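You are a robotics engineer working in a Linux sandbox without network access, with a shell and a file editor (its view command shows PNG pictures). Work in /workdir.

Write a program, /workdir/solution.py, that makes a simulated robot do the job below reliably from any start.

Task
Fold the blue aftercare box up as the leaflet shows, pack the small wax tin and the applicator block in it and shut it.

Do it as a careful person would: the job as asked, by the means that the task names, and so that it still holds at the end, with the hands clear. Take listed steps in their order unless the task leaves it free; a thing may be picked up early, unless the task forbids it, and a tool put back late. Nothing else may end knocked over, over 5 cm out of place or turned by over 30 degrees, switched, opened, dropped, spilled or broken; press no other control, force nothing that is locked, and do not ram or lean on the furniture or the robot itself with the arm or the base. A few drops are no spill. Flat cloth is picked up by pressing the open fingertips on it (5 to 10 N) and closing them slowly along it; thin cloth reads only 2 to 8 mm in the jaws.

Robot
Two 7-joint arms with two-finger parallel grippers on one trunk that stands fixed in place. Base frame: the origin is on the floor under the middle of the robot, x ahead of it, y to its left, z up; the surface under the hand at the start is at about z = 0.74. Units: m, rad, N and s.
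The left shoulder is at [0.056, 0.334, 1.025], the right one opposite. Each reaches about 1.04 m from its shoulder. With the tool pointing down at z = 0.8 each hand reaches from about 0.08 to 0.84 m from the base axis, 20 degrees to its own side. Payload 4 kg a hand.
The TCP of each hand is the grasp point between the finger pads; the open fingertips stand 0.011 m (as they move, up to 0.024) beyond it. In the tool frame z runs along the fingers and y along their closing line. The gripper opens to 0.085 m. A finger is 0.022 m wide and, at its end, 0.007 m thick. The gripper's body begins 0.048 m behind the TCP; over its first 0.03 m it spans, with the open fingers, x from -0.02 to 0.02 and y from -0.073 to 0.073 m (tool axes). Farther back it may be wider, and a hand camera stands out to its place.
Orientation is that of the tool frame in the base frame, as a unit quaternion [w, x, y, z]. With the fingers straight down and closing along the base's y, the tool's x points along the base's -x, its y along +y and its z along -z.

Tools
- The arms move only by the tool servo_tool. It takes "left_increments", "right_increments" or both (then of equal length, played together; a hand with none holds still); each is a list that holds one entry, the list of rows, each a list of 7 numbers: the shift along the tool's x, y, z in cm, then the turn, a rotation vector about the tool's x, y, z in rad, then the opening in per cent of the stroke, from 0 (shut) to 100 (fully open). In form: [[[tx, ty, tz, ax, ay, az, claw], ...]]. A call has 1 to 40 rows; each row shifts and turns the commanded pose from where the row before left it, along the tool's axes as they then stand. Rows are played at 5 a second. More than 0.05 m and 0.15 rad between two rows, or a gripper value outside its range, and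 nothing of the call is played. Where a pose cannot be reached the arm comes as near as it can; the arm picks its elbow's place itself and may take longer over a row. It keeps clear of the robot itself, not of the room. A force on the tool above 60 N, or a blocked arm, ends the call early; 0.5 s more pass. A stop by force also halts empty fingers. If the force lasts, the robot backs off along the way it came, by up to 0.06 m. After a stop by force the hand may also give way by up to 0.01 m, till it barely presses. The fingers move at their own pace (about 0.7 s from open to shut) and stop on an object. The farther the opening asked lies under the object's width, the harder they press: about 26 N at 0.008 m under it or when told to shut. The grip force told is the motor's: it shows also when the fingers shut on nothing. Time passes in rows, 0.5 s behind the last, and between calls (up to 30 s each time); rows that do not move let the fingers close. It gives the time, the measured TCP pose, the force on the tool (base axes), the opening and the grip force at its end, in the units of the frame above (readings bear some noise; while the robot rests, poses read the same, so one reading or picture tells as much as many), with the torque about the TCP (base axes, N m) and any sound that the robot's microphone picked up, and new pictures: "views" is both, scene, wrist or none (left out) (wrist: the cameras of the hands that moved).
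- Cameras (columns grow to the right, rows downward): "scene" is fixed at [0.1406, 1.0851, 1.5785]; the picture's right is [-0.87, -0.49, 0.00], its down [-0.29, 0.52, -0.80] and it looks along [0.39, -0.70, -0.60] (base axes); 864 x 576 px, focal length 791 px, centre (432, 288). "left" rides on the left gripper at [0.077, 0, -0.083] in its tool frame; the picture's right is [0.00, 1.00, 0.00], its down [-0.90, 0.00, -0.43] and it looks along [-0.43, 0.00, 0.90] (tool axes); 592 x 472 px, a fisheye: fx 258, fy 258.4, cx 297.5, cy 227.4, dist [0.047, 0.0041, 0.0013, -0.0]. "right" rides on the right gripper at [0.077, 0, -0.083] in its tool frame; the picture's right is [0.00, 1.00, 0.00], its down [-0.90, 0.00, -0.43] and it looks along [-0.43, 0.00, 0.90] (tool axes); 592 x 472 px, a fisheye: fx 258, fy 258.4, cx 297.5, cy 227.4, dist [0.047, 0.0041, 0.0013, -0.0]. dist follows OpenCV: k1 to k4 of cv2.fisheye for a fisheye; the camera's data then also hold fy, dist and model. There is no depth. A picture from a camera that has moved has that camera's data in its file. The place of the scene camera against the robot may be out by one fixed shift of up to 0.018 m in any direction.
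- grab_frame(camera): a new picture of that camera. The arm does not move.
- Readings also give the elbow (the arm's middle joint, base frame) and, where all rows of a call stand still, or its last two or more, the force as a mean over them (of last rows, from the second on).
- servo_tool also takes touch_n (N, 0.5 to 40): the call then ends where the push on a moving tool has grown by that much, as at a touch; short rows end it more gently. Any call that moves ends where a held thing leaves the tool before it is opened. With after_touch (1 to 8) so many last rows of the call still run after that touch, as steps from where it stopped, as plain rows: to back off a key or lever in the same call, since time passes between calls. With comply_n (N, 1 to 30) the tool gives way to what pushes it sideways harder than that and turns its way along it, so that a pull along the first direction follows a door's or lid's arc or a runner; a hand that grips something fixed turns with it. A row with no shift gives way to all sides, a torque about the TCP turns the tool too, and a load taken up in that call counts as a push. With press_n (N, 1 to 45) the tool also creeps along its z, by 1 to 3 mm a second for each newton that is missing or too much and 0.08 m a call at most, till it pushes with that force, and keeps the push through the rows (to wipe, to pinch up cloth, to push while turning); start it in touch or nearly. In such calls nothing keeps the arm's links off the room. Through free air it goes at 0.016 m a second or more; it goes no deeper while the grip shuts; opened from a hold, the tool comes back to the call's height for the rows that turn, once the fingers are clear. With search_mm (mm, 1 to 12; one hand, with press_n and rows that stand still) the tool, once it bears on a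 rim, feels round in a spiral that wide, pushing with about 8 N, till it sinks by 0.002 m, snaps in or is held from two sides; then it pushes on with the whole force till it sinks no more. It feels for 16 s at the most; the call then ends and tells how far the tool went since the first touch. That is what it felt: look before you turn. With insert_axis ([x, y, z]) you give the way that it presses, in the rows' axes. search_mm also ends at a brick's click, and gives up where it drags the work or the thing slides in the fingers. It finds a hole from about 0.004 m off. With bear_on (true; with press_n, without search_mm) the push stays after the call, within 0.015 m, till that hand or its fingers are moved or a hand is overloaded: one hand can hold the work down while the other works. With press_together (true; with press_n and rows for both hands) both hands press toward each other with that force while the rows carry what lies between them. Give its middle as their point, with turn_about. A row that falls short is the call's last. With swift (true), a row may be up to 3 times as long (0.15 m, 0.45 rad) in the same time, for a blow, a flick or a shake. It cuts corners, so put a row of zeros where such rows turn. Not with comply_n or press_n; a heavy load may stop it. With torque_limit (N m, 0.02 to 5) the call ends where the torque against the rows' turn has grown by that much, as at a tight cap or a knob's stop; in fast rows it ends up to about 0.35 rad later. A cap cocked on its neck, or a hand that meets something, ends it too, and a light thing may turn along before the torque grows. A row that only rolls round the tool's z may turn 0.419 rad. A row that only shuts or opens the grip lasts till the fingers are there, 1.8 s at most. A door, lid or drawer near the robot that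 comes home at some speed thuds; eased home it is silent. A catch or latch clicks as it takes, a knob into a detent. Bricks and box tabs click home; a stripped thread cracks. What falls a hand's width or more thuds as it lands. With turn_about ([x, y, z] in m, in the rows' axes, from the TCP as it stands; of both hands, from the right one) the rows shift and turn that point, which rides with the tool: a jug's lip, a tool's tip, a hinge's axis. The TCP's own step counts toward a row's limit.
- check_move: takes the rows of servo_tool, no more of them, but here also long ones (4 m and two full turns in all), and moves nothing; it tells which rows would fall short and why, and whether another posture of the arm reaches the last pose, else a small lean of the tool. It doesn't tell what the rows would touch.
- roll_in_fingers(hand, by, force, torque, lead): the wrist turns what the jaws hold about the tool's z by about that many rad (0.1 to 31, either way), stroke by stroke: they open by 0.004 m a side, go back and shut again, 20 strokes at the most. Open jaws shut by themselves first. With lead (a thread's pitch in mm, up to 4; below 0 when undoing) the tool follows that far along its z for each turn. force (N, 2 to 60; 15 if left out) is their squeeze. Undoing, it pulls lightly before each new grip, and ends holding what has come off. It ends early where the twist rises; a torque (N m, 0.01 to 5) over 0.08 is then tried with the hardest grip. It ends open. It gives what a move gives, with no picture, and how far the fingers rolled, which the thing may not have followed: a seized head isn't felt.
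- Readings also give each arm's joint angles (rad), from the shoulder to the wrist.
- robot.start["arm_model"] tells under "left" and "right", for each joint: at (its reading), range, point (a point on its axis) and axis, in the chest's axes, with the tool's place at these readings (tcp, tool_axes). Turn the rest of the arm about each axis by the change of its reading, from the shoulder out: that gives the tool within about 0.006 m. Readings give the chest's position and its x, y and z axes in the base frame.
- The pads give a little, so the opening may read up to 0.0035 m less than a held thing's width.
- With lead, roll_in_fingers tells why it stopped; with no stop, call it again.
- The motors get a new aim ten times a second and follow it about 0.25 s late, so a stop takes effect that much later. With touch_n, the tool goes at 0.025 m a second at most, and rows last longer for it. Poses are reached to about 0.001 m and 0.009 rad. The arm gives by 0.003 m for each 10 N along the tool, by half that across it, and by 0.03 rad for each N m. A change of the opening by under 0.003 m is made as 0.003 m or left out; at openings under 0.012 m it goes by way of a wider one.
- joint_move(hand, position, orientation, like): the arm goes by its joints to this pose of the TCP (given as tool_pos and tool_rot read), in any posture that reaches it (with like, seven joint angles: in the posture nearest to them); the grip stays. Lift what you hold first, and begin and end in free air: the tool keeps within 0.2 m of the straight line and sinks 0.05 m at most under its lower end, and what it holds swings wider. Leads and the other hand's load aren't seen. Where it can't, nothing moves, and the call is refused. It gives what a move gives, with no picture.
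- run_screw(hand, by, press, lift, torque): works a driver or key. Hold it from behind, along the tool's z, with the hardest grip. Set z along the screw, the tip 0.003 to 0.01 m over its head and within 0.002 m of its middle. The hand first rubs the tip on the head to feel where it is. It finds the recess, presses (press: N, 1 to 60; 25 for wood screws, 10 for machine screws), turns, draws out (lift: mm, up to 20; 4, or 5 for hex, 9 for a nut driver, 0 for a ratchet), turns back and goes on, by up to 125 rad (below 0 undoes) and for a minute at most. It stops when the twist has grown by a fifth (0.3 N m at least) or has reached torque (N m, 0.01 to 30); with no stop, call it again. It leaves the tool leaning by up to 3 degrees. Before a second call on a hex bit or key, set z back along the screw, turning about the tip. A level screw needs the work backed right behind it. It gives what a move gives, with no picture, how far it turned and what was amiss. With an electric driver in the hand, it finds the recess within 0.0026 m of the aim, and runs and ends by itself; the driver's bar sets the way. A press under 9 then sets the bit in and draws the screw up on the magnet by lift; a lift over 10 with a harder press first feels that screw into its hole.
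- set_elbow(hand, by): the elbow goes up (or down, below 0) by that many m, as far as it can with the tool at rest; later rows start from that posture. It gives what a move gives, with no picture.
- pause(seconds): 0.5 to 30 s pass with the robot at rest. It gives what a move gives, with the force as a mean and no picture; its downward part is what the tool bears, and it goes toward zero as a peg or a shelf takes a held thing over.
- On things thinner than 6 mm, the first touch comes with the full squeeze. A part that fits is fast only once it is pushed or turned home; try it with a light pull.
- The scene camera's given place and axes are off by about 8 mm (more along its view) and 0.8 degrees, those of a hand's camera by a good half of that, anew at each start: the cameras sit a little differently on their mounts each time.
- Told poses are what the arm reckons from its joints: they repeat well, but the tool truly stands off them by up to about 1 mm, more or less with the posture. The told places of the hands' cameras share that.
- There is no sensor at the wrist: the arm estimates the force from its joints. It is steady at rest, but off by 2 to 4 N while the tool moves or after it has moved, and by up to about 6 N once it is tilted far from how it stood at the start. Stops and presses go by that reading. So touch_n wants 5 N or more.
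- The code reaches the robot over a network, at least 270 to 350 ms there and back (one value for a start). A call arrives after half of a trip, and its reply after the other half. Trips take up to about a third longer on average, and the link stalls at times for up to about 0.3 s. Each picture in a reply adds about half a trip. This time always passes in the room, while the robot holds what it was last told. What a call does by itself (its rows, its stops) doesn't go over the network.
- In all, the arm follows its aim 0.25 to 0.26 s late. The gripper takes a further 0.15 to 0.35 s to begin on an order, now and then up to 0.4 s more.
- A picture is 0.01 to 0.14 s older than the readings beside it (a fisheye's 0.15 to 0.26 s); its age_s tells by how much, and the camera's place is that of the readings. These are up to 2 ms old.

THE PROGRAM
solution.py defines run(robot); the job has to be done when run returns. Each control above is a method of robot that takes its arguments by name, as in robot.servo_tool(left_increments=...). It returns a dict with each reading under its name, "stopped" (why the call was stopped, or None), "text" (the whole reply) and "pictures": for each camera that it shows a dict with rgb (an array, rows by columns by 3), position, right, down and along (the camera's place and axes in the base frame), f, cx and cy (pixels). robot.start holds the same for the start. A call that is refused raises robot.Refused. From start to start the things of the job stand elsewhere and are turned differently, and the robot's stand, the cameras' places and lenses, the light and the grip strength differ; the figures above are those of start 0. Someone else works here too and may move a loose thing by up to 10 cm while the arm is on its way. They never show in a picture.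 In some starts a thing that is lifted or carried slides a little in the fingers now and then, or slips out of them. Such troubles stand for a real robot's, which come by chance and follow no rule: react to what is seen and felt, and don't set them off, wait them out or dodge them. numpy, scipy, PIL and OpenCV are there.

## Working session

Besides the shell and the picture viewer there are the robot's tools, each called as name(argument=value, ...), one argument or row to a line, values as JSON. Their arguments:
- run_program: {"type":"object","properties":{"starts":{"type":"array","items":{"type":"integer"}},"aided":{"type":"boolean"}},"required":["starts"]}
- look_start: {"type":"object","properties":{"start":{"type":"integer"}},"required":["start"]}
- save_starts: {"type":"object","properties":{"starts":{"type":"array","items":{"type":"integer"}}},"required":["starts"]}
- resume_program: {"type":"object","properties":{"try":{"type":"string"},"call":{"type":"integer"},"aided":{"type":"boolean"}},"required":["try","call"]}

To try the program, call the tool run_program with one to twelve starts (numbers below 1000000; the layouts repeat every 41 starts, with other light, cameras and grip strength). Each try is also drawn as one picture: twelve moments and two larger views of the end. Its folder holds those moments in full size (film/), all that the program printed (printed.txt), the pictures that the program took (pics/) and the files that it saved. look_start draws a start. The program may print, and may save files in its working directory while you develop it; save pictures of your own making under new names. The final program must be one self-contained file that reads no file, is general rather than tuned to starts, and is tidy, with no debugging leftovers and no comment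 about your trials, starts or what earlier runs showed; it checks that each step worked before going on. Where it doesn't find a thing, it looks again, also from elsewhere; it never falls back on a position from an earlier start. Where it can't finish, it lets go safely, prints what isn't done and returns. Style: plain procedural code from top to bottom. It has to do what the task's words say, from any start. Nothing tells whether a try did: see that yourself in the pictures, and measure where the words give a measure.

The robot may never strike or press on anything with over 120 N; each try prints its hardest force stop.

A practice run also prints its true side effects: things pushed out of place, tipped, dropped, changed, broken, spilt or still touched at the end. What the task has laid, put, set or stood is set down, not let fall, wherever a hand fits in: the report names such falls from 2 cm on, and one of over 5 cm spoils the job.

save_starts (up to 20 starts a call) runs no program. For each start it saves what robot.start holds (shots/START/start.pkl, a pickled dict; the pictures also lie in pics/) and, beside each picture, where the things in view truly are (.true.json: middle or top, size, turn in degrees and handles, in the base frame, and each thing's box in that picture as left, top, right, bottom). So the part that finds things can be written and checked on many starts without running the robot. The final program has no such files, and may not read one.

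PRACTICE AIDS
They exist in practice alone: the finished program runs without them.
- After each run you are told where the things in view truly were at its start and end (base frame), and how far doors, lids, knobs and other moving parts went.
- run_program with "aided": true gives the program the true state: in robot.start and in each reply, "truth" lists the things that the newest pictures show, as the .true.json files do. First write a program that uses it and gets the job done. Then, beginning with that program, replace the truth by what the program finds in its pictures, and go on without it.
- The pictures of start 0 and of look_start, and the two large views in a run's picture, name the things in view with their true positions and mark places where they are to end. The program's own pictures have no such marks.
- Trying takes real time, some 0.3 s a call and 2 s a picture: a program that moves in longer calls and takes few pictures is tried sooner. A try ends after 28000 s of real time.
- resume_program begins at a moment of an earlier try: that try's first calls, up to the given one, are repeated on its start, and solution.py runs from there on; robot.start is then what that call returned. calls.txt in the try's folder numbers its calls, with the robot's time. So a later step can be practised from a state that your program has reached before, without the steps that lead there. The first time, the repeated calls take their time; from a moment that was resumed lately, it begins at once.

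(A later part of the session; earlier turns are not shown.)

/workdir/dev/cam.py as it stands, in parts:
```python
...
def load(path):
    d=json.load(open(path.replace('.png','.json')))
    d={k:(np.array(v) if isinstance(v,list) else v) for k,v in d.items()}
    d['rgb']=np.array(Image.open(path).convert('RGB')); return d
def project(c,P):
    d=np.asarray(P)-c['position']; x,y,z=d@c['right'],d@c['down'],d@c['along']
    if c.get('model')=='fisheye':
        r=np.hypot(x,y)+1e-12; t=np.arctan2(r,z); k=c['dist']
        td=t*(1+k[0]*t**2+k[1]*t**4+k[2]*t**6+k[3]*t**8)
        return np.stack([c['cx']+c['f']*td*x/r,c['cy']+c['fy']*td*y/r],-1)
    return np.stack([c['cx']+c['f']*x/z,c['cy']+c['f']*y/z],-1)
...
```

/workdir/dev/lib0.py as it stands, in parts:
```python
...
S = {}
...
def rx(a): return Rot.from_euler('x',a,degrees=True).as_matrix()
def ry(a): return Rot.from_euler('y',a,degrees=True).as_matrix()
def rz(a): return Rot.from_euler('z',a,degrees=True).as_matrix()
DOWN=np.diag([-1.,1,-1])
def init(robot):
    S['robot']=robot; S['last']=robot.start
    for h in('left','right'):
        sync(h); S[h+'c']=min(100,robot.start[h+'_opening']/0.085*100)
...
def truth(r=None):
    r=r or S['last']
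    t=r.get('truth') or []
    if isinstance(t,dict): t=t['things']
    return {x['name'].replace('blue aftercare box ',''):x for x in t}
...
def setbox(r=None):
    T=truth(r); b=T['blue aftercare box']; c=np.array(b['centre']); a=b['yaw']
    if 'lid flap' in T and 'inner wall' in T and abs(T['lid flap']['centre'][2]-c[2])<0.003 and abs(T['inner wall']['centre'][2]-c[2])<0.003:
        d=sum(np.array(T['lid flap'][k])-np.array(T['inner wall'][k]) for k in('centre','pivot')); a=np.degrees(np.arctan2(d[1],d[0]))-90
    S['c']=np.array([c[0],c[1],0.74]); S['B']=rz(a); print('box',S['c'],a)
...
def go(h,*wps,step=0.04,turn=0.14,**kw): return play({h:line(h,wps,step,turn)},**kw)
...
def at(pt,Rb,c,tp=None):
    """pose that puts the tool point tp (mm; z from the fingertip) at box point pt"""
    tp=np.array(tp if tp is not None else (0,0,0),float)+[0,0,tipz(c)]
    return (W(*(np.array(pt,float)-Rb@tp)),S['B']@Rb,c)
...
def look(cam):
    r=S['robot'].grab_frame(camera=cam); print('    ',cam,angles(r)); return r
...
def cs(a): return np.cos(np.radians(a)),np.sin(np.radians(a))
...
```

run_program(
  starts=[7],
  aided=true,
)

```text
start 7: the program ran to its end; ended at 86 s after 20 calls; force stops 0; side effects: care box is still touched; picture: runs/016_start7/film.png
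truly, at the start (base frame, m): blue aftercare box middle [0.552, 0.183, 0.741], turned 3.0 degrees; small wax tin middle [0.586, -0.079, 0.749], turned 139.0 degrees; blue aftercare box inside top [0.552, 0.185, 0.743], turned 3.0 degrees; applicator block middle [0.718, -0.081, 0.749], turned 113.0 degrees; blue aftercare box left side middle [0.45, 0.177, 0.741], turned to -0.0 degrees (shut 90.0, open 0.0); blue aftercare box left back ear middle [0.444, 0.284, 0.741], turned to 0.0 degrees (shut 90.0, open 0.0); blue aftercare box left front ear middle [0.456, 0.07, 0.741], turned to -0.0 degrees (shut 90.0, open 0.0); blue aftercare box back wall middle [0.546, 0.29, 0.741], turned to -0.0 degrees (shut 90.0, open 0.0); blue aftercare box front wall middle [0.558, 0.076, 0.741], turned to -0.0 degrees (shut 90.0, open 0.0); blue aftercare box wall top middle [0.56, 0.047, 0.741], turned to -0.0 degrees (shut 90.0, open 0.0); blue aftercare box left lid wing middle [0.448, 0.39, 0.741], turned to 0.0 degrees (shut 90.0, open 0.0); blue aftercare box inner wall middle [0.562, 0.019, 0.741], turned to 0.0 degrees (shut 90.0, open 0.0); blue aftercare box right side middle [0.654, 0.189, 0.741], turned to -0.0 degrees (shut 90.0, open 0.0); blue aftercare box lid middle [0.54, 0.392, 0.741], turned to 0.0 degrees (shut 90.0, open 0.0); blue aftercare box right back ear middle [0.647, 0.296, 0.741], turned to 0.0 degrees (shut 90.0, open 0.0); blue aftercare box right front ear middle [0.66, 0.082, 0.741], turned to -0.0 degrees (shut 90.0, open 0.0)
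truly, at the end (base frame, m): blue aftercare box middle [0.549, 0.183, 0.741], turned 4.0 degrees; small wax tin middle [0.586, -0.079, 0.749], turned 139.0 degrees; blue aftercare box inside top [0.549, 0.185, 0.743], turned 4.0 degrees; applicator block middle [0.718, -0.081, 0.749], turned 113.0 degrees; blue aftercare box right side middle [0.651, 0.19, 0.742], turned to 0.0 degrees (shut 90.0, open 0.0); blue aftercare box left side middle [0.451, 0.176, 0.755], turned to 31.1 degrees (shut 90.0, open 0.0); blue aftercare box left front ear middle [0.458, 0.069, 0.755], turned to 0.0 degrees (shut 90.0, open 0.0); blue aftercare box front wall middle [0.556, 0.076, 0.742], turned to 0.0 degrees (shut 90.0, open 0.0); blue aftercare box back wall middle [0.541, 0.29, 0.742], turned to 0.0 degrees (shut 90.0, open 0.0); blue aftercare box right back ear middle [0.643, 0.297, 0.742], turned to 0.0 degrees (shut 90.0, open 0.0); blue aftercare box right front ear middle [0.658, 0.083, 0.742], turned to 0.0 degrees (shut 90.0, open 0.0); blue aftercare box wall top middle [0.558, 0.047, 0.742], turned to -0.0 degrees (shut 90.0, open 0.0); blue aftercare box left back ear middle [0.443, 0.283, 0.755], turned to 0.0 degrees (shut 90.0, open 0.0); blue aftercare box inner wall middle [0.56, 0.019, 0.742], turned to -0.0 degrees (shut 90.0, open 0.0); blue aftercare box lid middle [0.534, 0.392, 0.742], turned to -0.0 degrees (shut 90.0, open 0.0); blue aftercare box right lid wing middle [0.626, 0.401, 0.742], turned to 0.0 degrees (shut 90.0, open 0.0)
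truly, parts that move: blue aftercare box left side turns from 90 (shut) to 0 (open) degrees: -0 at the start, -0 to 69.7 on the way, 31.1 at the end; blue aftercare box left back ear turns from 90 (shut) to 0 (open) degrees: 0 at the start, 0 to 0 on the way, 0 at the end; blue aftercare box left front ear turns from 90 (shut) to 0 (open) degrees: -0 at the start, -0 to -0 on the way, 0 at the end; blue aftercare box back wall turns from 90 (shut) to 0 (open) degrees: -0 at the start, -0 to -0 on the way, 0 at the end; blue aftercare box front wall turns from 90 (shut) to 0 (open) degrees: -0 at the start, -0 to -0 on the way, 0 at the end; blue aftercare box wall top turns from 90 (shut) to 0 (open) degrees: -0 at the start, -0 to -0 on the way, -0 at the end; blue aftercare box left lid wing turns from 90 (shut) to 0 (open) degrees: 0 at the start, 0 to 0 on the way, 0 at the end; blue aftercare box inner wall turns from 90 (shut) to 0 (open) degrees: 0 at the start, 0 to 0 on the way, -0 at the end
ox [0.552 0.183 0.74 ] 3.0
[pre] t=11.5 l at[50.5 -0.3 32.6] err[ 0.5 -0.5  0.2] 0.3d F[-0.2 -0.8  2.7] o=0.0   
[pre] t=11.5 r at[-101.9 -142.9  137. ] err[-0.3  0.3 -0. ] 0.4d F[ 0.2 -0.9 -0.3] o=85.3   
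[bear] t=13.8 l at[50.3  0.2 28.1] err[ 0.3 -0.  -4.3] 0.4d F[-12.1   2.4  35.9] o=0.0 oF[ 0. -1. -0.]  
[bear2] t=16.0 l at[48.8  0.4 28.1] err[15.  -1.9  0. ] 2.5d F[11.4 -2.6 33.3] o=0.0 oF[ 0. -1. -0.]  
[pre] t=18.1 r at[-94.8   2.2  31.9] err[-1.2  0.3 -0.1] 0.4d F[-0.  -0.9  2.1] o=85.3 oF[ 9. -2. 36.]  
      box=[0.552, 0.183, 0.741] 3.0 t0
box [0.552 0.183 0.74 ] 3.0
[in] t=20.9 r at[-85.3   2.2  16.7] err[-11.2   0.3  -0.9] 1.4d F[-14.7  -3.1   5.1] o=85.6 oF[ 9. -2. 35.]  
[arc] t=24.0 r at[-77.6   2.8  41.9] err[-12.6   0.9  -0.8] 1.5d F[-15.6  -4.6   5.2] o=85.6 oF[10. -2. 35.]  
     ls=30 box=[0.552, 0.183, 0.741] 3.0 t0
[arc] t=27.4 r at[-51.2   2.9  64. ] err[-8.5  1.1  3.1] 1.6d F[-11.3  -2.7   7.5] o=86.4 oF[11. -2. 35.]  
     ls=70 box=[0.552, 0.184, 0.741] 3.0 t0
[rel] t=30.3 r at[-98.6   1.5  76.1] err[ 0.1 -0.4 -0.9] 0.2d F[ 0.5 -0.7  0.9] o=85.3 oF[ 8. -2. 35.]  
     ls=34 box=[0.551, 0.184, 0.741] 3.0 t0
[close] t=32.9 r at[-148.2  -31.7   93.3] err[-0.2  0.3 -0.5] 0.3d F[-0.5  0.6  1.8] o=0.0 oF[ 8. -2. 35.]  
[bend110] t=37.5 r at[-78.6 -31.4  58.5] err[ 0.4  0.5 -0.2] 0.3d F[-1.6 -0.1  0.8] o=0.0 oF[ 7. -2. 35.]  
     ls=33 box=[0.551, 0.184, 0.741] 3.0 t0
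[rel] t=41.0 r at[-147.6  -32.    54. ] err[ 0.4 -0.   0.2] 0.2d F[0.1 0.2 1.4] o=0.0 oF[ 7. -2. 35.]  
     ls=32 box=[0.551, 0.184, 0.741] 3.0 t0
[bend140] t=45.2 r at[-63.2 -31.2  49. ] err[0.4 0.7 0. ] 0.2d F[ 0.3 -1.2  1.6] o=0.0 oF[ 7. -2. 36.]  
     ls=32 box=[0.551, 0.183, 0.741] 4.0 t0
[rel] t=48.6 r at[-147.7  -31.5   53.6] err[ 0.3  0.5 -0.2] 0.2d F[-0.   1.6  0.9] o=0.0 oF[ 7. -1. 36.]  
     ls=32 box=[0.55, 0.183, 0.741] 4.0 t0
[bend160] t=52.9 r at[-56.5 -30.9  39.3] err[0.6 1.1 0.6] 0.2d F[ 0.3 -0.4  1.9] o=0.0 oF[ 6. -1. 36.]  
     ls=32 box=[0.55, 0.183, 0.741] 4.0 t0
[rel] t=56.3 r at[-148.1  -30.8   54.6] err[-0.1  1.2  0.8] 0.3d F[-1.9 -0.1  2.7] o=0.0 oF[ 6. -1. 36.]  
     ls=31 box=[0.55, 0.183, 0.741] 4.0 t0
[bend175] t=60.5 r at[-54.3 -30.2  30.6] err[0.5 1.8 0.7] 0.2d F[ 0. -1.  2.] o=0.0 oF[ 6. -1. 36.]  
     ls=31 box=[0.55, 0.183, 0.741] 4.0 t0
[rel] t=64.0 r at[-147.4  -30.7   54.6] err[0.6 1.2 0.8] 0.2d F[ 0.3 -0.4  1.1] o=0.0 oF[ 6. -1. 36.]  
     ls=31 box=[0.55, 0.183, 0.741] 4.0 t0
     right ls=31 box=[0.549, 0.183, 0.741] 4.0 t0
```

```bash
cd /workdir; head -8 $(ls -d runs/* | tail -1)/printed.txt
```

```text
box [0.552 0.183 0.74 ] 3.0
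[pre] t=11.5 l at[50.5 -0.3 32.6] err[ 0.5 -0.5  0.2] 0.3d F[-0.2 -0.8  2.7] o=0.0   
[pre] t=11.5 r at[-101.9 -142.9  137. ] err[-0.3  0.3 -0. ] 0.4d F[ 0.2 -0.9 -0.3] o=85.3   
[bear] t=13.8 l at[50.3  0.2 28.1] err[ 0.3 -0.  -4.3] 0.4d F[-12.1   2.4  35.9] o=0.0 oF[ 0. -1. -0.]  
[bear2] t=16.0 l at[48.8  0.4 28.1] err[15.  -1.9  0. ] 2.5d F[11.4 -2.6 33.3] o=0.0 oF[ 0. -1. -0.]  
[pre] t=18.1 r at[-94.8   2.2  31.9] err[-1.2  0.3 -0.1] 0.4d F[-0.  -0.9  2.1] o=85.3 oF[ 9. -2. 36.]  
      box=[0.552, 0.183, 0.741] 3.0 t0
box [0.552 0.183 0.74 ] 3.0
```

```bash
cd /workdir; head -12 runs/016*/calls.txt; cat > dev/e4.py <<'E'
def run(robot):
    init(robot); setbox(look('right'))
    sg=-np.sign((rz(-270)@DOWN)[0,1])
    Rc=rx(20)@ry(-15)@rz(-270)@DOWN; tp=(11,-sg*7,0); y=-35
    def arc(a,r): return at((-76.5-r*cs(a)[0]-1.5*cs(a)[1],y,1.5+r*cs(a)[1]-1.5*cs(a)[0]),Rc,0,tp)
    go('right',at((-135,y,10),Rc,0,tp),arc(20,40),arc(40,38),arc(60,35),step=0.01)
    for amax in(110,140,160,175):
        go('right',arc(70,35),*[arc(a,35) for a in np.linspace(80,amax,8)],N,N,step=0.01,tag=f'bend{amax}',views='wrist')
        go('right',*[arc(a,35) for a in np.linspace(amax,50,8)],step=0.015,tag='rel',views='wrist')
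    robot.pause(seconds=20); look('right')
E
cat dev/lib0.py dev/e4.py > solution.py
```

```text
1 8.9 s servo_tool
2 11.5 s servo_tool
3 13.8 s servo_tool
4 16.0 s servo_tool
5 18.1 s servo_tool
6 20.9 s servo_tool
7 24.0 s servo_tool
8 27.4 s servo_tool
9 30.3 s servo_tool
10 32.9 s servo_tool
11 37.5 s servo_tool
12 41.0 s servo_tool
```

resume_program(
  try="016_start7",
  call=10,
  aided=true,
)

```text
start 7: the program ran to its end; ended at 82 s after 12 calls; force stops 0; side effects: care box is still touched; picture: runs/017_start7/film.png
truly, at the start (base frame, m): blue aftercare box middle [0.552, 0.183, 0.741], turned 3.0 degrees; small wax tin middle [0.586, -0.079, 0.749], turned 139.0 degrees; blue aftercare box inside top [0.552, 0.185, 0.743], turned 3.0 degrees; applicator block middle [0.718, -0.081, 0.749], turned 113.0 degrees; blue aftercare box left side middle [0.45, 0.177, 0.741], turned to -0.0 degrees (shut 90.0, open 0.0); blue aftercare box left back ear middle [0.444, 0.284, 0.741], turned to 0.0 degrees (shut 90.0, open 0.0); blue aftercare box left front ear middle [0.456, 0.07, 0.741], turned to -0.0 degrees (shut 90.0, open 0.0); blue aftercare box back wall middle [0.546, 0.29, 0.741], turned to -0.0 degrees (shut 90.0, open 0.0); blue aftercare box front wall middle [0.558, 0.076, 0.741], turned to -0.0 degrees (shut 90.0, open 0.0); blue aftercare box wall top middle [0.56, 0.047, 0.741], turned to -0.0 degrees (shut 90.0, open 0.0); blue aftercare box left lid wing middle [0.448, 0.39, 0.741], turned to 0.0 degrees (shut 90.0, open 0.0); blue aftercare box inner wall middle [0.562, 0.019, 0.741], turned to 0.0 degrees (shut 90.0, open 0.0); blue aftercare box right side middle [0.654, 0.189, 0.741], turned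 to -0.0 degrees (shut 90.0, open 0.0); blue aftercare box lid middle [0.54, 0.392, 0.741], turned to 0.0 degrees (shut 90.0, open 0.0); blue aftercare box right back ear middle [0.647, 0.296, 0.741], turned to 0.0 degrees (shut 90.0, open 0.0); blue aftercare box right front ear middle [0.66, 0.082, 0.741], turned to -0.0 degrees (shut 90.0, open 0.0)
truly, at the end (base frame, m): blue aftercare box middle [0.549, 0.183, 0.741], turned 4.0 degrees; small wax tin middle [0.586, -0.079, 0.749], turned 139.0 degrees; blue aftercare box inside top [0.549, 0.185, 0.743], turned 4.0 degrees; applicator block middle [0.718, -0.081, 0.749], turned 113.0 degrees; blue aftercare box left side middle [0.471, 0.178, 0.767], turned to 84.9 degrees (shut 90.0, open 0.0); blue aftercare box right side middle [0.651, 0.19, 0.742], turned to 0.0 degrees (shut 90.0, open 0.0); blue aftercare box left front ear middle [0.463, 0.074, 0.766], turned to -31.0 degrees (shut 90.0, open 0.0); blue aftercare box front wall middle [0.557, 0.076, 0.742], turned to 0.0 degrees (shut 90.0, open 0.0); blue aftercare box back wall middle [0.542, 0.29, 0.742], turned to 0.0 degrees (shut 90.0, open 0.0); blue aftercare box right back ear middle [0.644, 0.297, 0.742], turned to 0.0 degrees (shut 90.0, open 0.0); blue aftercare box right front ear middle [0.658, 0.083, 0.742], turned to 0.0 degrees (shut 90.0, open 0.0); blue aftercare box left back ear middle [0.449, 0.279, 0.766], turned to -31.0 degrees (shut 90.0, open 0.0); blue aftercare box wall top middle [0.559, 0.047, 0.742], turned to -0.0 degrees (shut 90.0, open 0.0); blue aftercare box inner wall middle [0.56, 0.019, 0.742], turned to -0.0 degrees (shut 90.0, open 0.0); blue aftercare box lid middle [0.535, 0.392, 0.742], turned to -0.0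 degrees (shut 90.0, open 0.0); blue aftercare box right lid wing middle [0.626, 0.402, 0.742], turned to 0.0 degrees (shut 90.0, open 0.0)
truly, parts that move: blue aftercare box left side turns from 90 (shut) to 0 (open) degrees: -0 at the start, -0 to 149.5 on the way, 84.9 at the end; blue aftercare box left back ear turns from 90 (shut) to 0 (open) degrees: 0 at the start, -35.2 to 0 on the way, -31 at the end; blue aftercare box left front ear turns from 90 (shut) to 0 (open) degrees: -0 at the start, -35.3 to -0 on the way, -31 at the end; blue aftercare box back wall turns from 90 (shut) to 0 (open) degrees: -0 at the start, -0 to -0 on the way, 0 at the end; blue aftercare box front wall turns from 90 (shut) to 0 (open) degrees: -0 at the start, -0 to -0 on the way, 0 at the end; blue aftercare box wall top turns from 90 (shut) to 0 (open) degrees: -0 at the start, -0 to -0 on the way, -0 at the end; blue aftercare box left lid wing turns from 90 (shut) to 0 (open) degrees: 0 at the start, 0 to 0 on the way, 0 at the end; blue aftercare box inner wall turns from 90 (shut) to 0 (open) degrees: 0 at the start, 0 to 0 on the way, -0 at the end
     right ls=34 box=[0.551, 0.184, 0.741] 3.0 t0
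box [0.551 0.184 0.74 ] 3.0
[] t=36.8 r at[-110.5  -31.7   56. ] err[-2.2  0.3  1.1] 0.2d F[-4.6 -1.5  4.7] o=0.0 oF[ 8. -2. 35.]  
[bend110] t=39.9 r at[-81.4 -31.5  58.6] err[-2.4  0.5 -0.1] 0.3d F[-3.8 -0.8  1.9] o=0.0 oF[ 8. -2. 35.]  
     ls=106 box=[0.551, 0.184, 0.741] 3.0 t0
[rel] t=42.5 r at[-112.8  -32.1   51.6] err[ 0.3 -0.2  0.4] 0.1d F[-1.4 -0.5  2. ] o=0.0 oF[ 7. -1. 35.]  
     ls=67 box=[0.551, 0.184, 0.741] 3.0 t0
[bend140] t=45.9 r at[-64.1 -31.6  51. ] err[-0.5  0.4  2. ] 0.1d F[-4.5  0.8  5.2] o=0.0 oF[ 7. -1. 35.]  
     ls=133 box=[0.551, 0.184, 0.741] 3.0 t0
[rel] t=48.5 r at[-113.4  -32.5   51.6] err[-0.2 -0.5  0.4] 0.1d F[0.1 1.6 1.1] o=0.0 oF[ 7. -1. 35.]  
     ls=70 box=[0.551, 0.183, 0.741] 4.0 t0
[bend160] t=51.9 r at[-59.6 -31.8  46.2] err[-2.6  0.2  7.5] 0.3d F[-9.8 -4.  12.8] o=0.0 oF[ 7. -2. 35.]  
     lbe=-17 lfe=-17 ls=143 box=[0.551, 0.183, 0.741] 4.0 t0
[rel] t=54.5 r at[-112.5  -32.4   51.5] err[ 0.6 -0.4  0.3] 0.1d F[ 0.9 -0.5  0.8] o=0.0 oF[ 7. -1. 36.]  
     lbe=-6 lfe=-6 ls=78 box=[0.55, 0.183, 0.741] 4.0 t0
[bend175] t=58.0 r at[-57.7 -31.9  43.2] err[-3.   0.1 13.3] 0.1d F[-12.3  -6.8  22.9] o=0.0 oF[ 7. -1. 35.]  
     lbe=-35 lfe=-35 ls=150 box=[0.55, 0.183, 0.741] 4.0 t0
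[rel] t=60.6 r at[-112.6  -32.    52.4] err[ 0.5 -0.1  1.2] 0.2d F[-1.1 -1.2  2.7] o=0.0 oF[ 6. -1. 36.]  
     lbe=-31 lfe=-31 ls=85 box=[0.55, 0.183, 0.741] 4.0 t0
     right lbe=-31 lfe=-31 ls=85 box=[0.549, 0.183, 0.741] 4.0 t0
```

```bash
cd /workdir; cat > dev/e4.py <<'E'
def run(robot):
    init(robot); setbox(look('right'))
    sg=-np.sign((rz(-270)@DOWN)[0,1])
    Rc=rx(20)@ry(-15)@rz(-270)@DOWN; tp=(11,-sg*7,0); y=-35
    def arc(a,r): return at((-76.5-r*cs(a)[0]-1.5*cs(a)[1],y,1.5+r*cs(a)[1]-1.5*cs(a)[0]),Rc,0,tp)
    go('right',at((-135,y,10),Rc,0,tp),arc(20,40),arc(40,38),step=0.01)
    out=[]
    for amax,dw in((90,0),(90,0),(90,15),(105,0),(120,0),(120,0),(120,15),(130,0),(140,0),(140,15)):
        go('right',*[arc(a,35) for a in np.arange(50,amax+1,5)],N,N,step=0.01,tag=f'bend{amax}',views='wrist')
        a=truth()['left side']['now']; f0=S['last']['right_mean force']
        f1=robot.pause(seconds=dw)['right_mean force'] if dw else ''
        go('right',*[arc(a,35) for a in np.arange(amax,39,-5)],step=0.015,tag='rel',views='wrist')
        out.append(f"{a} dwell {dw} -> {truth()['left side']['now']} ear {truth()['left front ear']['now']} {f0} {f1}")
    print('\n'*300+'\n'.join(out))
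E
cat dev/lib0.py dev/e4.py > solution.py
```

```text
(no output)
```

resume_program(
  try="016_start7",
  call=10,
  aided=true,
)

```text
start 7: the program ran to its end; ended at 170 s after 25 calls; force stops 0; side effects: care box is still touched; picture: runs/018_start7/film.png
truly, at the start (base frame, m): blue aftercare box middle [0.552, 0.183, 0.741], turned 3.0 degrees; small wax tin middle [0.586, -0.079, 0.749], turned 139.0 degrees; blue aftercare box inside top [0.552, 0.185, 0.743], turned 3.0 degrees; applicator block middle [0.718, -0.081, 0.749], turned 113.0 degrees; blue aftercare box left side middle [0.45, 0.177, 0.741], turned to -0.0 degrees (shut 90.0, open 0.0); blue aftercare box left back ear middle [0.444, 0.284, 0.741], turned to 0.0 degrees (shut 90.0, open 0.0); blue aftercare box left front ear middle [0.456, 0.07, 0.741], turned to -0.0 degrees (shut 90.0, open 0.0); blue aftercare box back wall middle [0.546, 0.29, 0.741], turned to -0.0 degrees (shut 90.0, open 0.0); blue aftercare box front wall middle [0.558, 0.076, 0.741], turned to -0.0 degrees (shut 90.0, open 0.0); blue aftercare box wall top middle [0.56, 0.047, 0.741], turned to -0.0 degrees (shut 90.0, open 0.0); blue aftercare box left lid wing middle [0.448, 0.39, 0.741], turned to 0.0 degrees (shut 90.0, open 0.0); blue aftercare box inner wall middle [0.562, 0.019, 0.741], turned to 0.0 degrees (shut 90.0, open 0.0); blue aftercare box right side middle [0.654, 0.189, 0.741], turned to -0.0 degrees (shut 90.0, open 0.0); blue aftercare box lid middle [0.54, 0.392, 0.741], turned to 0.0 degrees (shut 90.0, open 0.0); blue aftercare box right back ear middle [0.647, 0.296, 0.741], turned to 0.0 degrees (shut 90.0, open 0.0); blue aftercare box right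 front ear middle [0.66, 0.082, 0.741], turned to -0.0 degrees (shut 90.0, open 0.0)
truly, at the end (base frame, m): blue aftercare box middle [0.548, 0.183, 0.741], turned 4.0 degrees; small wax tin middle [0.586, -0.079, 0.749], turned 139.0 degrees; blue aftercare box inside top [0.548, 0.184, 0.743], turned 4.0 degrees; applicator block middle [0.718, -0.081, 0.749], turned 113.0 degrees; blue aftercare box left side middle [0.467, 0.176, 0.767], turned to 80.4 degrees (shut 90.0, open 0.0); blue aftercare box right side middle [0.65, 0.191, 0.742], turned to 0.0 degrees (shut 90.0, open 0.0); blue aftercare box left front ear middle [0.475, 0.069, 0.767], turned to -1.3 degrees (shut 90.0, open 0.0); blue aftercare box front wall middle [0.556, 0.076, 0.742], turned to 0.0 degrees (shut 90.0, open 0.0); blue aftercare box back wall middle [0.539, 0.29, 0.741], turned to 0.0 degrees (shut 90.0, open 0.0); blue aftercare box right back ear middle [0.641, 0.297, 0.742], turned to 0.0 degrees (shut 90.0, open 0.0); blue aftercare box right front ear middle [0.658, 0.084, 0.742], turned to 0.0 degrees (shut 90.0, open 0.0); blue aftercare box left back ear middle [0.458, 0.283, 0.767], turned to -1.4 degrees (shut 90.0, open 0.0); blue aftercare box wall top middle [0.559, 0.047, 0.742], turned to -0.0 degrees (shut 90.0, open 0.0); blue aftercare box inner wall middle [0.561, 0.019, 0.742], turned to -0.0 degrees (shut 90.0, open 0.0); blue aftercare box lid middle [0.531, 0.391, 0.742], turned to -0.0 degrees (shut 90.0, open 0.0); blue aftercare box right lid wing middle [0.623, 0.402, 0.742], turned to 0.0 degrees (shut 90.0, open 0.0)
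truly, parts that move: blue aftercare box left side turns from 90 (shut) to 0 (open) degrees: -0 at the start, -0 to 135.2 on the way, 80.4 at the end; blue aftercare box left back ear turns from 90 (shut) to 0 (open) degrees: 0 at the start, -1.7 to 0 on the way, -1.4 at the end; blue aftercare box left front ear turns from 90 (shut) to 0 (open) degrees: -0 at the start, -1.7 to -0 on the way, -1.3 at the end; blue aftercare box back wall turns from 90 (shut) to 0 (open) degrees: -0 at the start, -0 to -0 on the way, 0 at the end; blue aftercare box front wall turns from 90 (shut) to 0 (open) degrees: -0 at the start, -0 to -0 on the way, 0 at the end; blue aftercare box wall top turns from 90 (shut) to 0 (open) degrees: -0 at the start, -0 to -0 on the way, -0 at the end; blue aftercare box left lid wing turns from 90 (shut) to 0 (open) degrees: 0 at the start, 0 to 0 on the way, 0 at the end; blue aftercare box inner wall turns from 90 (shut) to 0 (open) degrees: 0 at the start, 0 to 0 on the way, -0 at the end
 oF[ 5. -1. 37.]  
     ls=64 box=[0.549, 0.183, 0.741] 4.0 t0
[bend120] t=93.1 r at[-73.7 -32.2  57.9] err[-0.4 -0.2  1.5] 0.2d F[-5.   0.9  2.4] o=0.0 oF[ 5. -1. 36.]  
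     ls=117 box=[0.549, 0.183, 0.741] 4.0 t0
[rel] t=97.5 r at[-116.8  -32.4   48.2] err[ 0.5 -0.5  1.5] 0.1d F[-1.4 -0.4  2.1] o=0.0 oF[ 4. -1. 37.]  
     ls=66 box=[0.549, 0.183, 0.741] 4.0 t0
[bend120] t=101.9 r at[-73.3 -32.   58.4] err[-0. -0.  2.] 0.2d F[-3.1 -0.1  0.5] o=0.0 oF[ 4. -1. 37.]  
     ls=117 box=[0.549, 0.183, 0.741] 4.0 t0
[rel] t=122.2 r at[-117.3  -32.3   47.9] err[-0.  -0.3  1.2] 0.1d F[-2.2  0.   2.2] o=0.0 oF[ 4. -1. 37.]  
     ls=69 box=[0.549, 0.183, 0.741] 4.0 t0
[bend130] t=127.0 r at[-69.1 -32.1  55.7] err[-1.  -0.2  2.6] 0.1d F[-2.9 -0.   1.7] o=0.0 oF[ 4. -1. 37.]  
     ls=125 box=[0.549, 0.183, 0.741] 4.0 t0
[rel] t=131.8 r at[-117.2  -32.4   48.2] err[ 0.1 -0.4  1.5] 0.1d F[-0.1 -0.9  1.9] o=0.0 oF[ 3. -0. 37.]  
     ls=72 box=[0.548, 0.183, 0.741] 4.0 t0
[bend140] t=137.0 r at[-63.8 -31.7  51.9] err[-0.2  0.3  2.9] 0.2d F[-3.7 -0.8  4.3] o=0.0 oF[ 5. -1. 35.]  
     ls=134 box=[0.548, 0.183, 0.741] 4.0 t0
[rel] t=142.3 r at[-116.9  -32.2   48.4] err[ 0.3 -0.3  1.7] 0.1d F[ 0.4 -1.   2.2] o=0.0 oF[ 4. -1. 35.]  
     lbe=-1 lfe=-1 ls=76 box=[0.548, 0.183, 0.741] 4.0 t0
[bend140] t=147.6 r at[-64.2 -31.9  51.6] err[-0.5  0.1  2.6] 0.2d F[-3.9 -1.6  5.1] o=0.0 oF[ 4. -1. 35.]  
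     lbe=-1 lfe=-1 ls=135 box=[0.548, 0.183, 0.741] 4.0 t0
[rel] t=169.5 r at[-117.2  -32.3   47.6] err[ 0.1 -0.3  0.9] 0.1d F[1.9 0.5 1.8] o=0.0 oF[ 3. -1. 36.]  
     lbe=-1 lfe=-1 ls=80 box=[0.548, 0.183, 0.741] 4.0 t0












































































































































































































































































































89.9 dwell 0 -> 60.6 ear 0.0 [-5.2, -1.15, 0.69] 
92.0 dwell 0 -> 61.0 ear 0.0 [-3.27, 0.75, 0.84] 
92.5 dwell 15 -> 62.1 ear 0.0 [-3.33, 0.91, 0.58] [-3.3, 0.54, 0.66]
104.4 dwell 0 -> 62.4 ear 0.0 [-3.93, 1.02, 1.85] 
116.5 dwell 0 -> 63.9 ear 0.0 [-4.76, 0.32, 1.54] 
116.8 dwell 0 -> 66.1 ear 0.0 [-4.9, 0.83, 2.19] 
117.2 dwell 15 -> 69.3 ear 0.0 [-2.99, -0.27, 0.63] [-3.02, -0.41, 0.56]
124.8 dwell 0 -> 71.7 ear 0.0 [-2.92, -0.17, 1.67] 
134.4 dwell 0 -> 76.1 ear -0.7 [-3.58, -1.08, 4.29] 
134.9 dwell 15 -> 80.4 ear -1.3 [-3.59, -1.79, 4.87] [-3.61, -1.65, 4.99]
```

```bash
cd /workdir/dev; cat > hand.py <<'E'
import numpy as np
from scipy.spatial.transform import Rotation as Rot
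def tipz(c):
    s0=0.12; l=57.15
    s=s0+c/100*42.5/l*0.72
    f=lambda s:np.sqrt(1-s*s)
    return 24-13*(f(s0)-f(s))/(f(s0)-f(s0+42.5/l*0.72))
def prism(yz,hx): return np.array([[sx*hx,y,z] for sx in(-1,1) for y,z in yz],float)
def cyl(r,z0,z1,n=12): return np.array([[r*np.cos(a),r*np.sin(a),z] for z in(z0,z1) for a in np.arange(n)*2*np.pi/n])
def boxp(x0,x1,y0,y1,z0,z1): return np.array([[x,y,z] for x in(x0,x1) for y in(y0,y1) for z in(z0,z1)],float)
def hand_parts(c):
    g=c*0.425; t=tipz(c); P={}
    ky=63+10*c/100
    for s in(-1,1):
        P[f'tip{s}']=prism([(s*g,t),(s*(g+7),t),(s*(g+7),t-38),(s*g,t-38)],11)
        P[f'fol{s}']=prism([(s*(g+7),t-12),(s*(g+13),t-20),(s*(g+16),t-40),(s*(g+10),t-52),(s*(g),t-50)],8)
        P[f'ink{s}']=prism([(s*(g+1),t-42),(s*(g+12),t-42),(s*(g+13),t-52),(s*19,-75),(s*6,-70)],19.5)
        P[f'out{s}']=prism([(s*(g+10),t-38),(s*(g+31),t-35),(s*ky,-52-20*c/100),(s*ky,-85),(s*30,-85)],13.5)
    P['palm']=prism([(-37,-48),(37,-48),(42,-80),(-42,-80)],20)
    P['base']=cyl(39,-78,-142)
    P['wrist']=cyl(42,-142,-310)
    a=np.array([-0.43,0,0.9]); d=np.array([-0.9,0,-0.43])
    P['cam']=np.array([np.array([77,y,-83])+a*u+d*v for y in(-18,18) for u in(0,-30) for v in(-18,18)])
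    P['back']=boxp(-64,-36,-24,24,-135,-88)
    P['vis']=boxp(35,80,-47,47,-175,-140)
    return P
E
python3 - <<'E'
from hand import *; from cam import *
import pickle
from scipy.spatial import ConvexHull
out=[]
for s,h in((26,'right'),(3,'left'),(9,'left'),(32,'right'),(1,'left'),(11,'left')):
    d=pickle.load(open(f'../shots/{s}/start.pkl','rb')); c=d['pictures']['scene']
    q=d[h+'_tool_rot']; R=Rot.from_quat([*q[1:],q[0]]).as_matrix(); p=np.array(d[h+'_tool_pos'])
    m=project(c,p+R@[0,0,-0.09]); k=3*np.linalg.norm(p-c['position'])/c['f']*800/1.0; 
    M=np.array([[k,0,310-k*m[0]],[0,k,330-k*m[1]]])
    im=cv2.warpAffine((255*(c['rgb']/255)**0.55).astype(np.uint8),M,(620,660),flags=cv2.INTER_CUBIC)
    for n,V in hand_parts(100).items():
        uv=project(c,p+V@R.T/1000)*k+M[:,2]
        cv2.polylines(im,[uv[ConvexHull(uv).vertices].astype(np.int32)],True,(255,255,0),1)
    out.append(im)
Image.fromarray(np.vstack([np.hstack(out[:3]),np.hstack(out[3:])])).save('m.png')
E
```

```text
(no output)
```

View /workdir/dev/m.png

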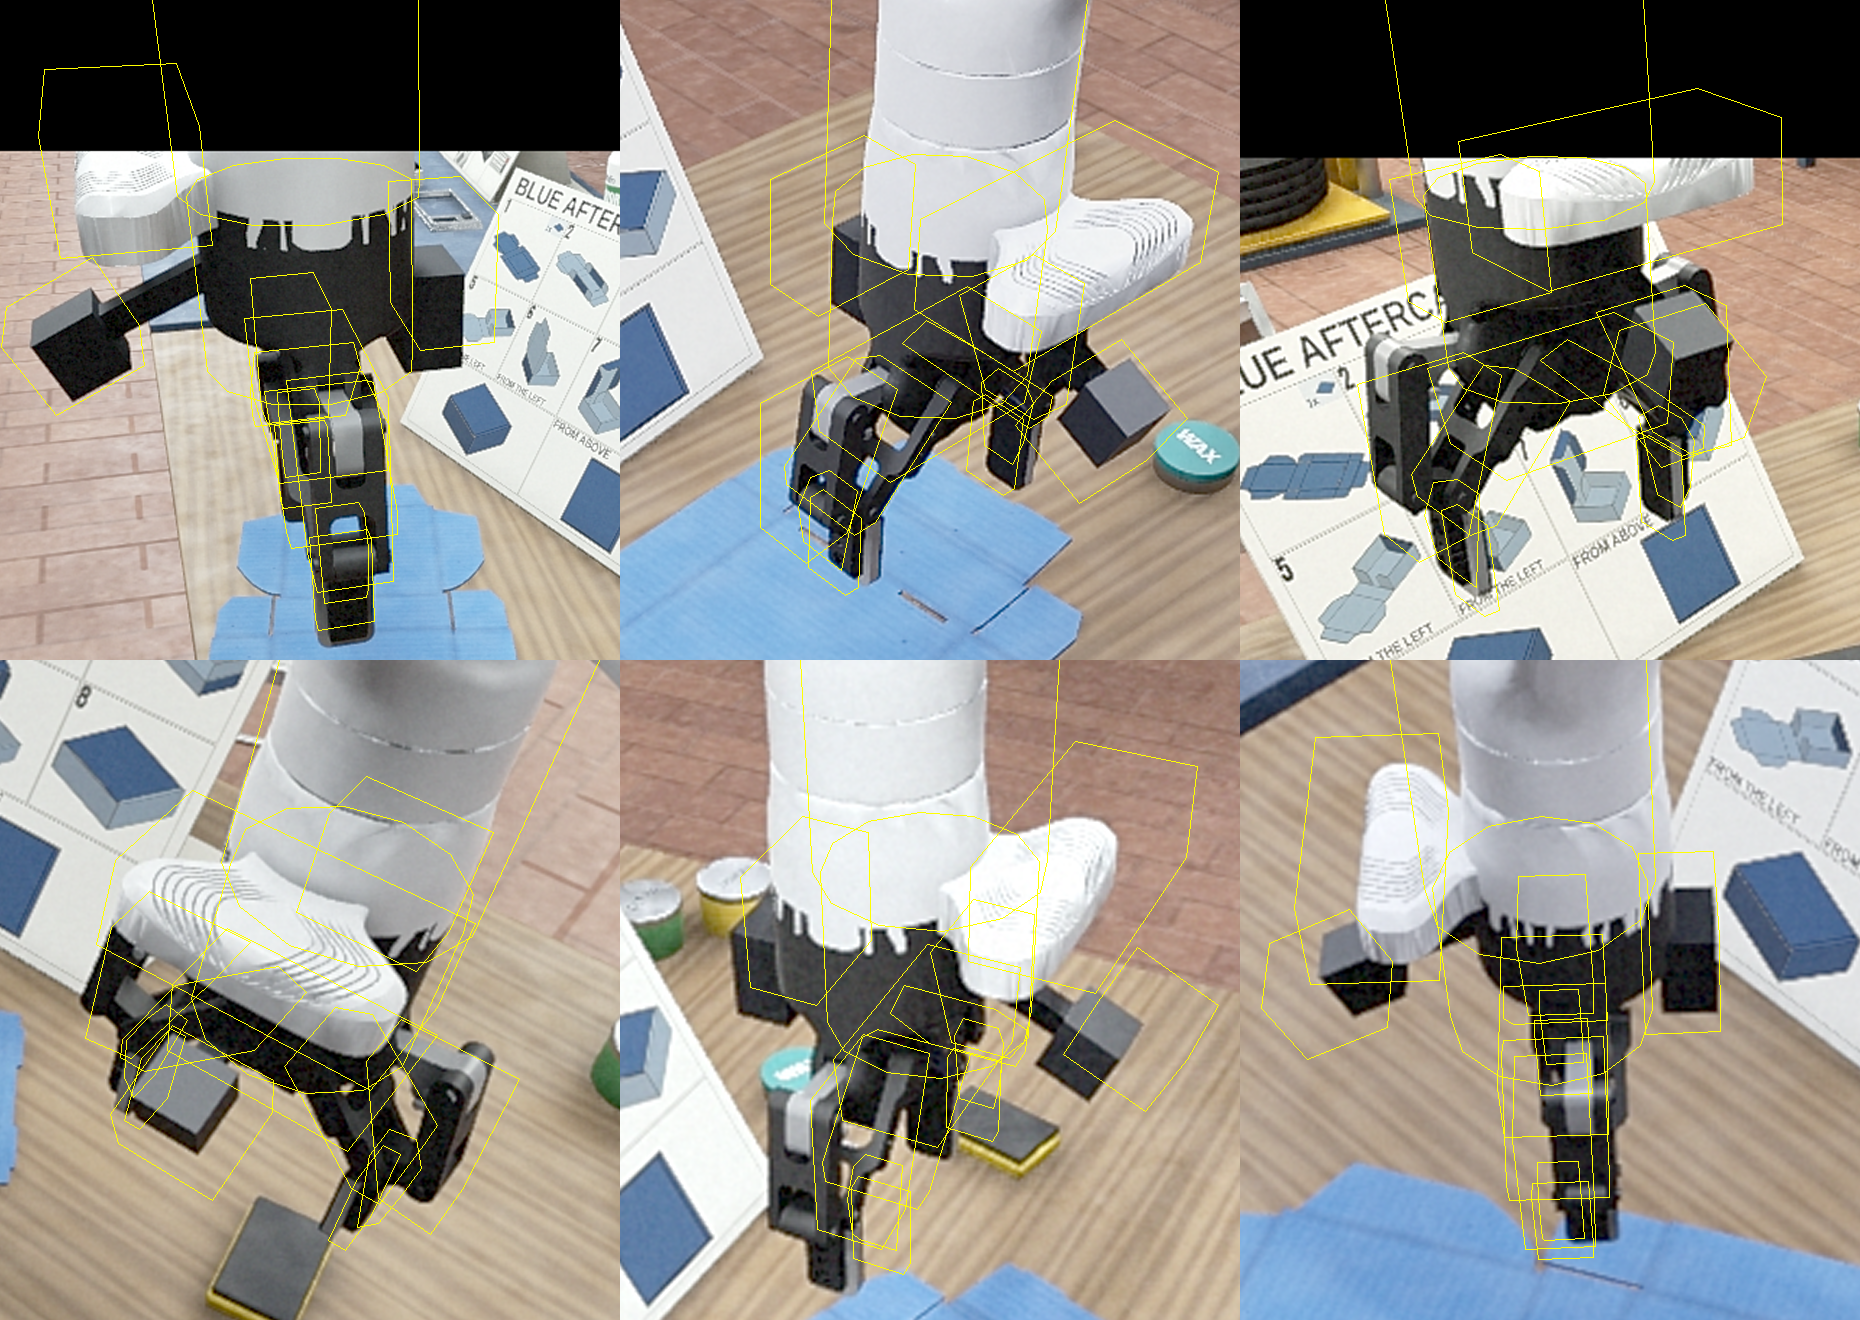

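```bash
cd /workdir; cat > dev/lib1.py <<'E'
import numpy as np, time, pickle
from scipy.spatial.transform import Rotation as Rot
np.set_printoptions(precision=1, suppress=True, linewidth=200)
S = {}; A={}
F,B='right','left'
def quat_R(q): return Rot.from_quat([q[1],q[2],q[3],q[0]]).as_matrix()
def rx(a): return Rot.from_euler('x',a,degrees=True).as_matrix()
def ry(a): return Rot.from_euler('y',a,degrees=True).as_matrix()
def rz(a): return Rot.from_euler('z',a,degrees=True).as_matrix()
def cos(a): return np.cos(np.radians(a))
def sin(a): return np.sin(np.radians(a))
DOWN=np.diag([-1.,1,-1]); N=(None,None,None)
def V(*a): return np.array(a,float)
def init(robot):
    S['robot']=robot; S['last']=robot.start
    for h in('left','right'):
        S[h]=(*meas(h),min(85,robot.start[h+'_opening']*1000))
    if not update(robot.start): see('left','right','scene')
def meas(h):
    r=S['last']; return np.array(r[h+'_tool_pos'])*1000,quat_R(r[h+'_tool_rot'])
def update(r):
    T={x['name'].replace('blue aftercare box ',''):x for x in r.get('truth') or []}; S.setdefault('T',{}).update(T)
    new={(''.join(w[0] for w in n.split()) if n!='lid' else n):t['now'] for n,t in T.items() if 'now' in t}; A.update(new)
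    b=T.get('blue aftercare box')
    if b: S['c']=V(b['centre'][0],b['centre'][1],0.74)*1000; S['B']=rz(b['yaw'])
    if T: print('     ',' '.join(f"{k}={v:.0f}" for k,v in sorted(new.items()) if abs(v)>1),b and f"box={b['centre']} {b['yaw']} t{b['tilt']}")
    return b
def see(*cams):
    for c in cams: update(S['robot'].grab_frame(camera=c))
def tipz(g):
    s0=0.12; f=lambda s:np.sqrt(1-s*s)
    return 24-13*(f(s0)-f(s0+g/85*0.535))/(f(s0)-f(s0+0.535))
def at(pt,R,g,tp=(0,0,0)):
    return (V(*pt)-R@(V(*tp)+[0,0,tipz(g)]),R,g)
def now(h):
    p,R,g=S[h]; return S['B'].T@(p-S['c']),S['B'].T@R,g
def shifted(h,d,g=None): return (now(h)[0]+V(*d),None,g)
def line(h,wps,step,turn):
    p,R,c=now(h); out=[]
    for w in wps:
        q,Q,d=w
        q=p if q is None else np.array(q); Q=R if Q is None else Q; d=c if d is None else d
        rv=Rot.from_matrix(R.T@Q).as_rotvec()
        n=max(1,int(np.ceil(max(np.linalg.norm(q-p)/step,np.linalg.norm(rv)/turn)-1e-6)))
        for i in range(1,n+1): out.append((S['c']+S['B']@(p+(q-p)*i/n),S['B']@R@Rot.from_rotvec(rv*i/n).as_matrix(),d))
        p,R,c=q,Q,d
    return out
def play(paths,tag='',step=35,turn=0.14,views=None,**kw):
    paths={h:line(h,v,step,turn) for h,v in paths.items()}
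    n=max(len(v) for v in paths.values())
    paths={h:v+[v[-1]]*(n-len(v)) for h,v in paths.items()}
    for i in range(0,n,40):
        a=dict(kw)
        for h,v in paths.items():
            p,R,_=S[h]; rows=[]
            for q,Q,c in v[i:i+40]:
                rows.append([*map(float,R.T@(q-p)/10),*map(float,Rot.from_matrix(R.T@Q).as_rotvec()),float(np.clip(c/0.85,0,100))]); p,R=q,Q
            a[h+'_increments']=[rows]; S[h]=(p,R,c)
        if views and i+40>=n: a['views']=views
        r=S['last']=S['robot'].servo_tool(**a)
        extra=[l for l in r['text'].split('\n') if not l.startswith(('time_s','left_','right_','chest','left joints','right joints','stopped in'))]
        if extra: print('   !!',' | '.join(extra)[:400])
        short=any('short' in l or 'as near' in l for l in extra)
        if r['stopped'] or short: break
    for h in paths:
        p,R=meas(h); o='left' if h=='right' else 'right'
        print(f"[{tag}] {r['time_s']:.0f}s {h[0]} {S['B'].T@(p-S['c'])} e{S['B'].T@(p-S[h][0])} {np.degrees(Rot.from_matrix(R.T@S[h][1]).magnitude()):.1f}d F{np.round(S['B'].T@np.array(r[h+'_force']))} o{r[h+'_opening']*1000:.1f} oF{np.round(S['B'].T@np.array(r[o+'_force']))}",(r['stopped'] or '')[:60])
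        if short or r['stopped']: S[h]=(p,R,S[h][2])
        elif 'press_n' in kw: S[h]=(V(*S[h][0][:2],p[2]),*S[h][1:])
    if short: raise SystemExit
    if views: update(r)
    return r
def go(h,*wps,**kw): return play({h:wps},**kw)
def bear(h,f,lat=(0,0)):
    ax=lambda:list(S[h][1].T@[0,0,-1.])
    r=go(h,*[N]*7,press_n=f,bear_on=True,insert_axis=ax(),tag='bear')
    d=(V(*lat,0)+S['B'].T@np.array(r[h+'_force']))/1.45; d[2]=0
    return go(h,shifted(h,d),N,N,step=4,press_n=f,bear_on=True,insert_axis=ax(),tag='bear2')
def letgo(h,up=30):
    p,R=meas(h); p=S['B'].T@(p-S['c'])
    go(h,(p+[0,0,3],None,None),(p+[0,0,up],None,None),step=15,tag='letgo')
YF=rz(-270)@DOWN; YB=rz(270)@DOWN
# F at YF: tool +x = -y, tool +y = -x.  B at YB: tool +x = +y, tool +y = +x
def start_pose():
    play({B:[at((-40,130,200),rz(90)@DOWN,0),at((-40,130,200),rz(180)@DOWN,0),at((-20,80,150),rx(-28)@YB,0)],
          F:[at((-40,-250,200),rz(-90)@DOWN,50),at((-40,-250,200),rz(-180)@DOWN,50),at((-100,-150,120),rx(18)@YF,50)]},tag='pre')
def side(s):
    g=50; R=rx(18)@ry(6*s)@YF; tp=(11,-s*g/2,0); y=-15; push=12; z0=0.7
    go(F,at((s*100,-90,90),R,g,tp),at((s*135,y-20,70),R,g,tp),at((s*135,y,15),R,g,tp),tag='pre',views='wrist')
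    go(F,at((s*132,y,z0),R,g,tp),N,at((s*(127.5-push),y,z0),R,g,tp),N,step=5,tag='in')
    def arc(a,r): return at((s*(76.5+(51-r)*cos(a)),y,z0+(51-r)*sin(a)),R,g,tp)
    go(F,*[arc(a,push-max(0,a-40)/8) for a in np.arange(4,77,4)],N,tag='arc')
    go(F,at((s*135,y,52),R,g,tp),at((s*135,-50,70),R,g,tp),step=10,tag='rel',views='wrist')
    R=rx(20)@ry(12*s)@YF; tp=(11,s*7,0); y=-50
    def arc(a,r): return at((s*(76.5+r*cos(a)+1.5*sin(a)),y,1.5+r*sin(a)-1.5*cos(a)),R,0,tp)
    go(F,at((s*133,y,60),R,0,tp),N,at((s*133,y,8),R,0,tp),step=20,tag='close')
    go(F,*[arc(a,37) for a in range(20,161,10)],N,N,step=10,tag='bend',views='wrist')
    S['robot'].pause(seconds=30); S['robot'].pause(seconds=20)
    go(F,*[arc(a,37) for a in range(150,69,-10)],at((s*100,-70,90),R,0,tp),step=15,tag='rel',views='wrist')
def ear(h,s,e,amax):
    """s: side sign, e: end sign"""
    R=rx(-e*10)@(YF if h==F else YB); z=16; r=45
    def pt(a,z=z,off=0):
        u=V(-s*sin(a),e*cos(a)); n=V(s*cos(a),e*sin(a))
        c=V(s*76.5,e*78.2)+u*r+n*(off+1.5+8*abs(n[0])+11*abs(n[1]))
        return at((*c,z),R,0)
    a0=A[('l' if s<0 else 'r')+('f' if e<0 else 'b')+'e']-15
    go(h,(V(*now(h)[0][:2],max(now(h)[0][2],95)),None,0),pt(a0,70),pt(a0),step=25,tag='pre')
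    go(h,*[pt(a) for a in np.linspace(a0,amax,20)],N,N,step=12,tag='ear',views='wrist')
    go(h,*[pt(a) for a in np.linspace(amax,65,8)],pt(65,70),step=15,tag='rel',views='wrist')
E
cat > dev/e5.py <<'E'
def run(robot):
    init(robot); start_pose()
    go(B,at((0,5,7),rx(-28)@YB,0,(11,0,0)),tag='hold'); bear(B,35)
    side(-1); side(1)
    letgo(B,10); go(B,at((0,40,7),rx(-25)@YB,0,(11,0,0)),tag='hold'); bear(B,30)
    ear(F,-1,-1,160); ear(F,1,-1,160)
E
cat dev/lib1.py dev/e5.py > solution.py
```

```text
(no output)
```

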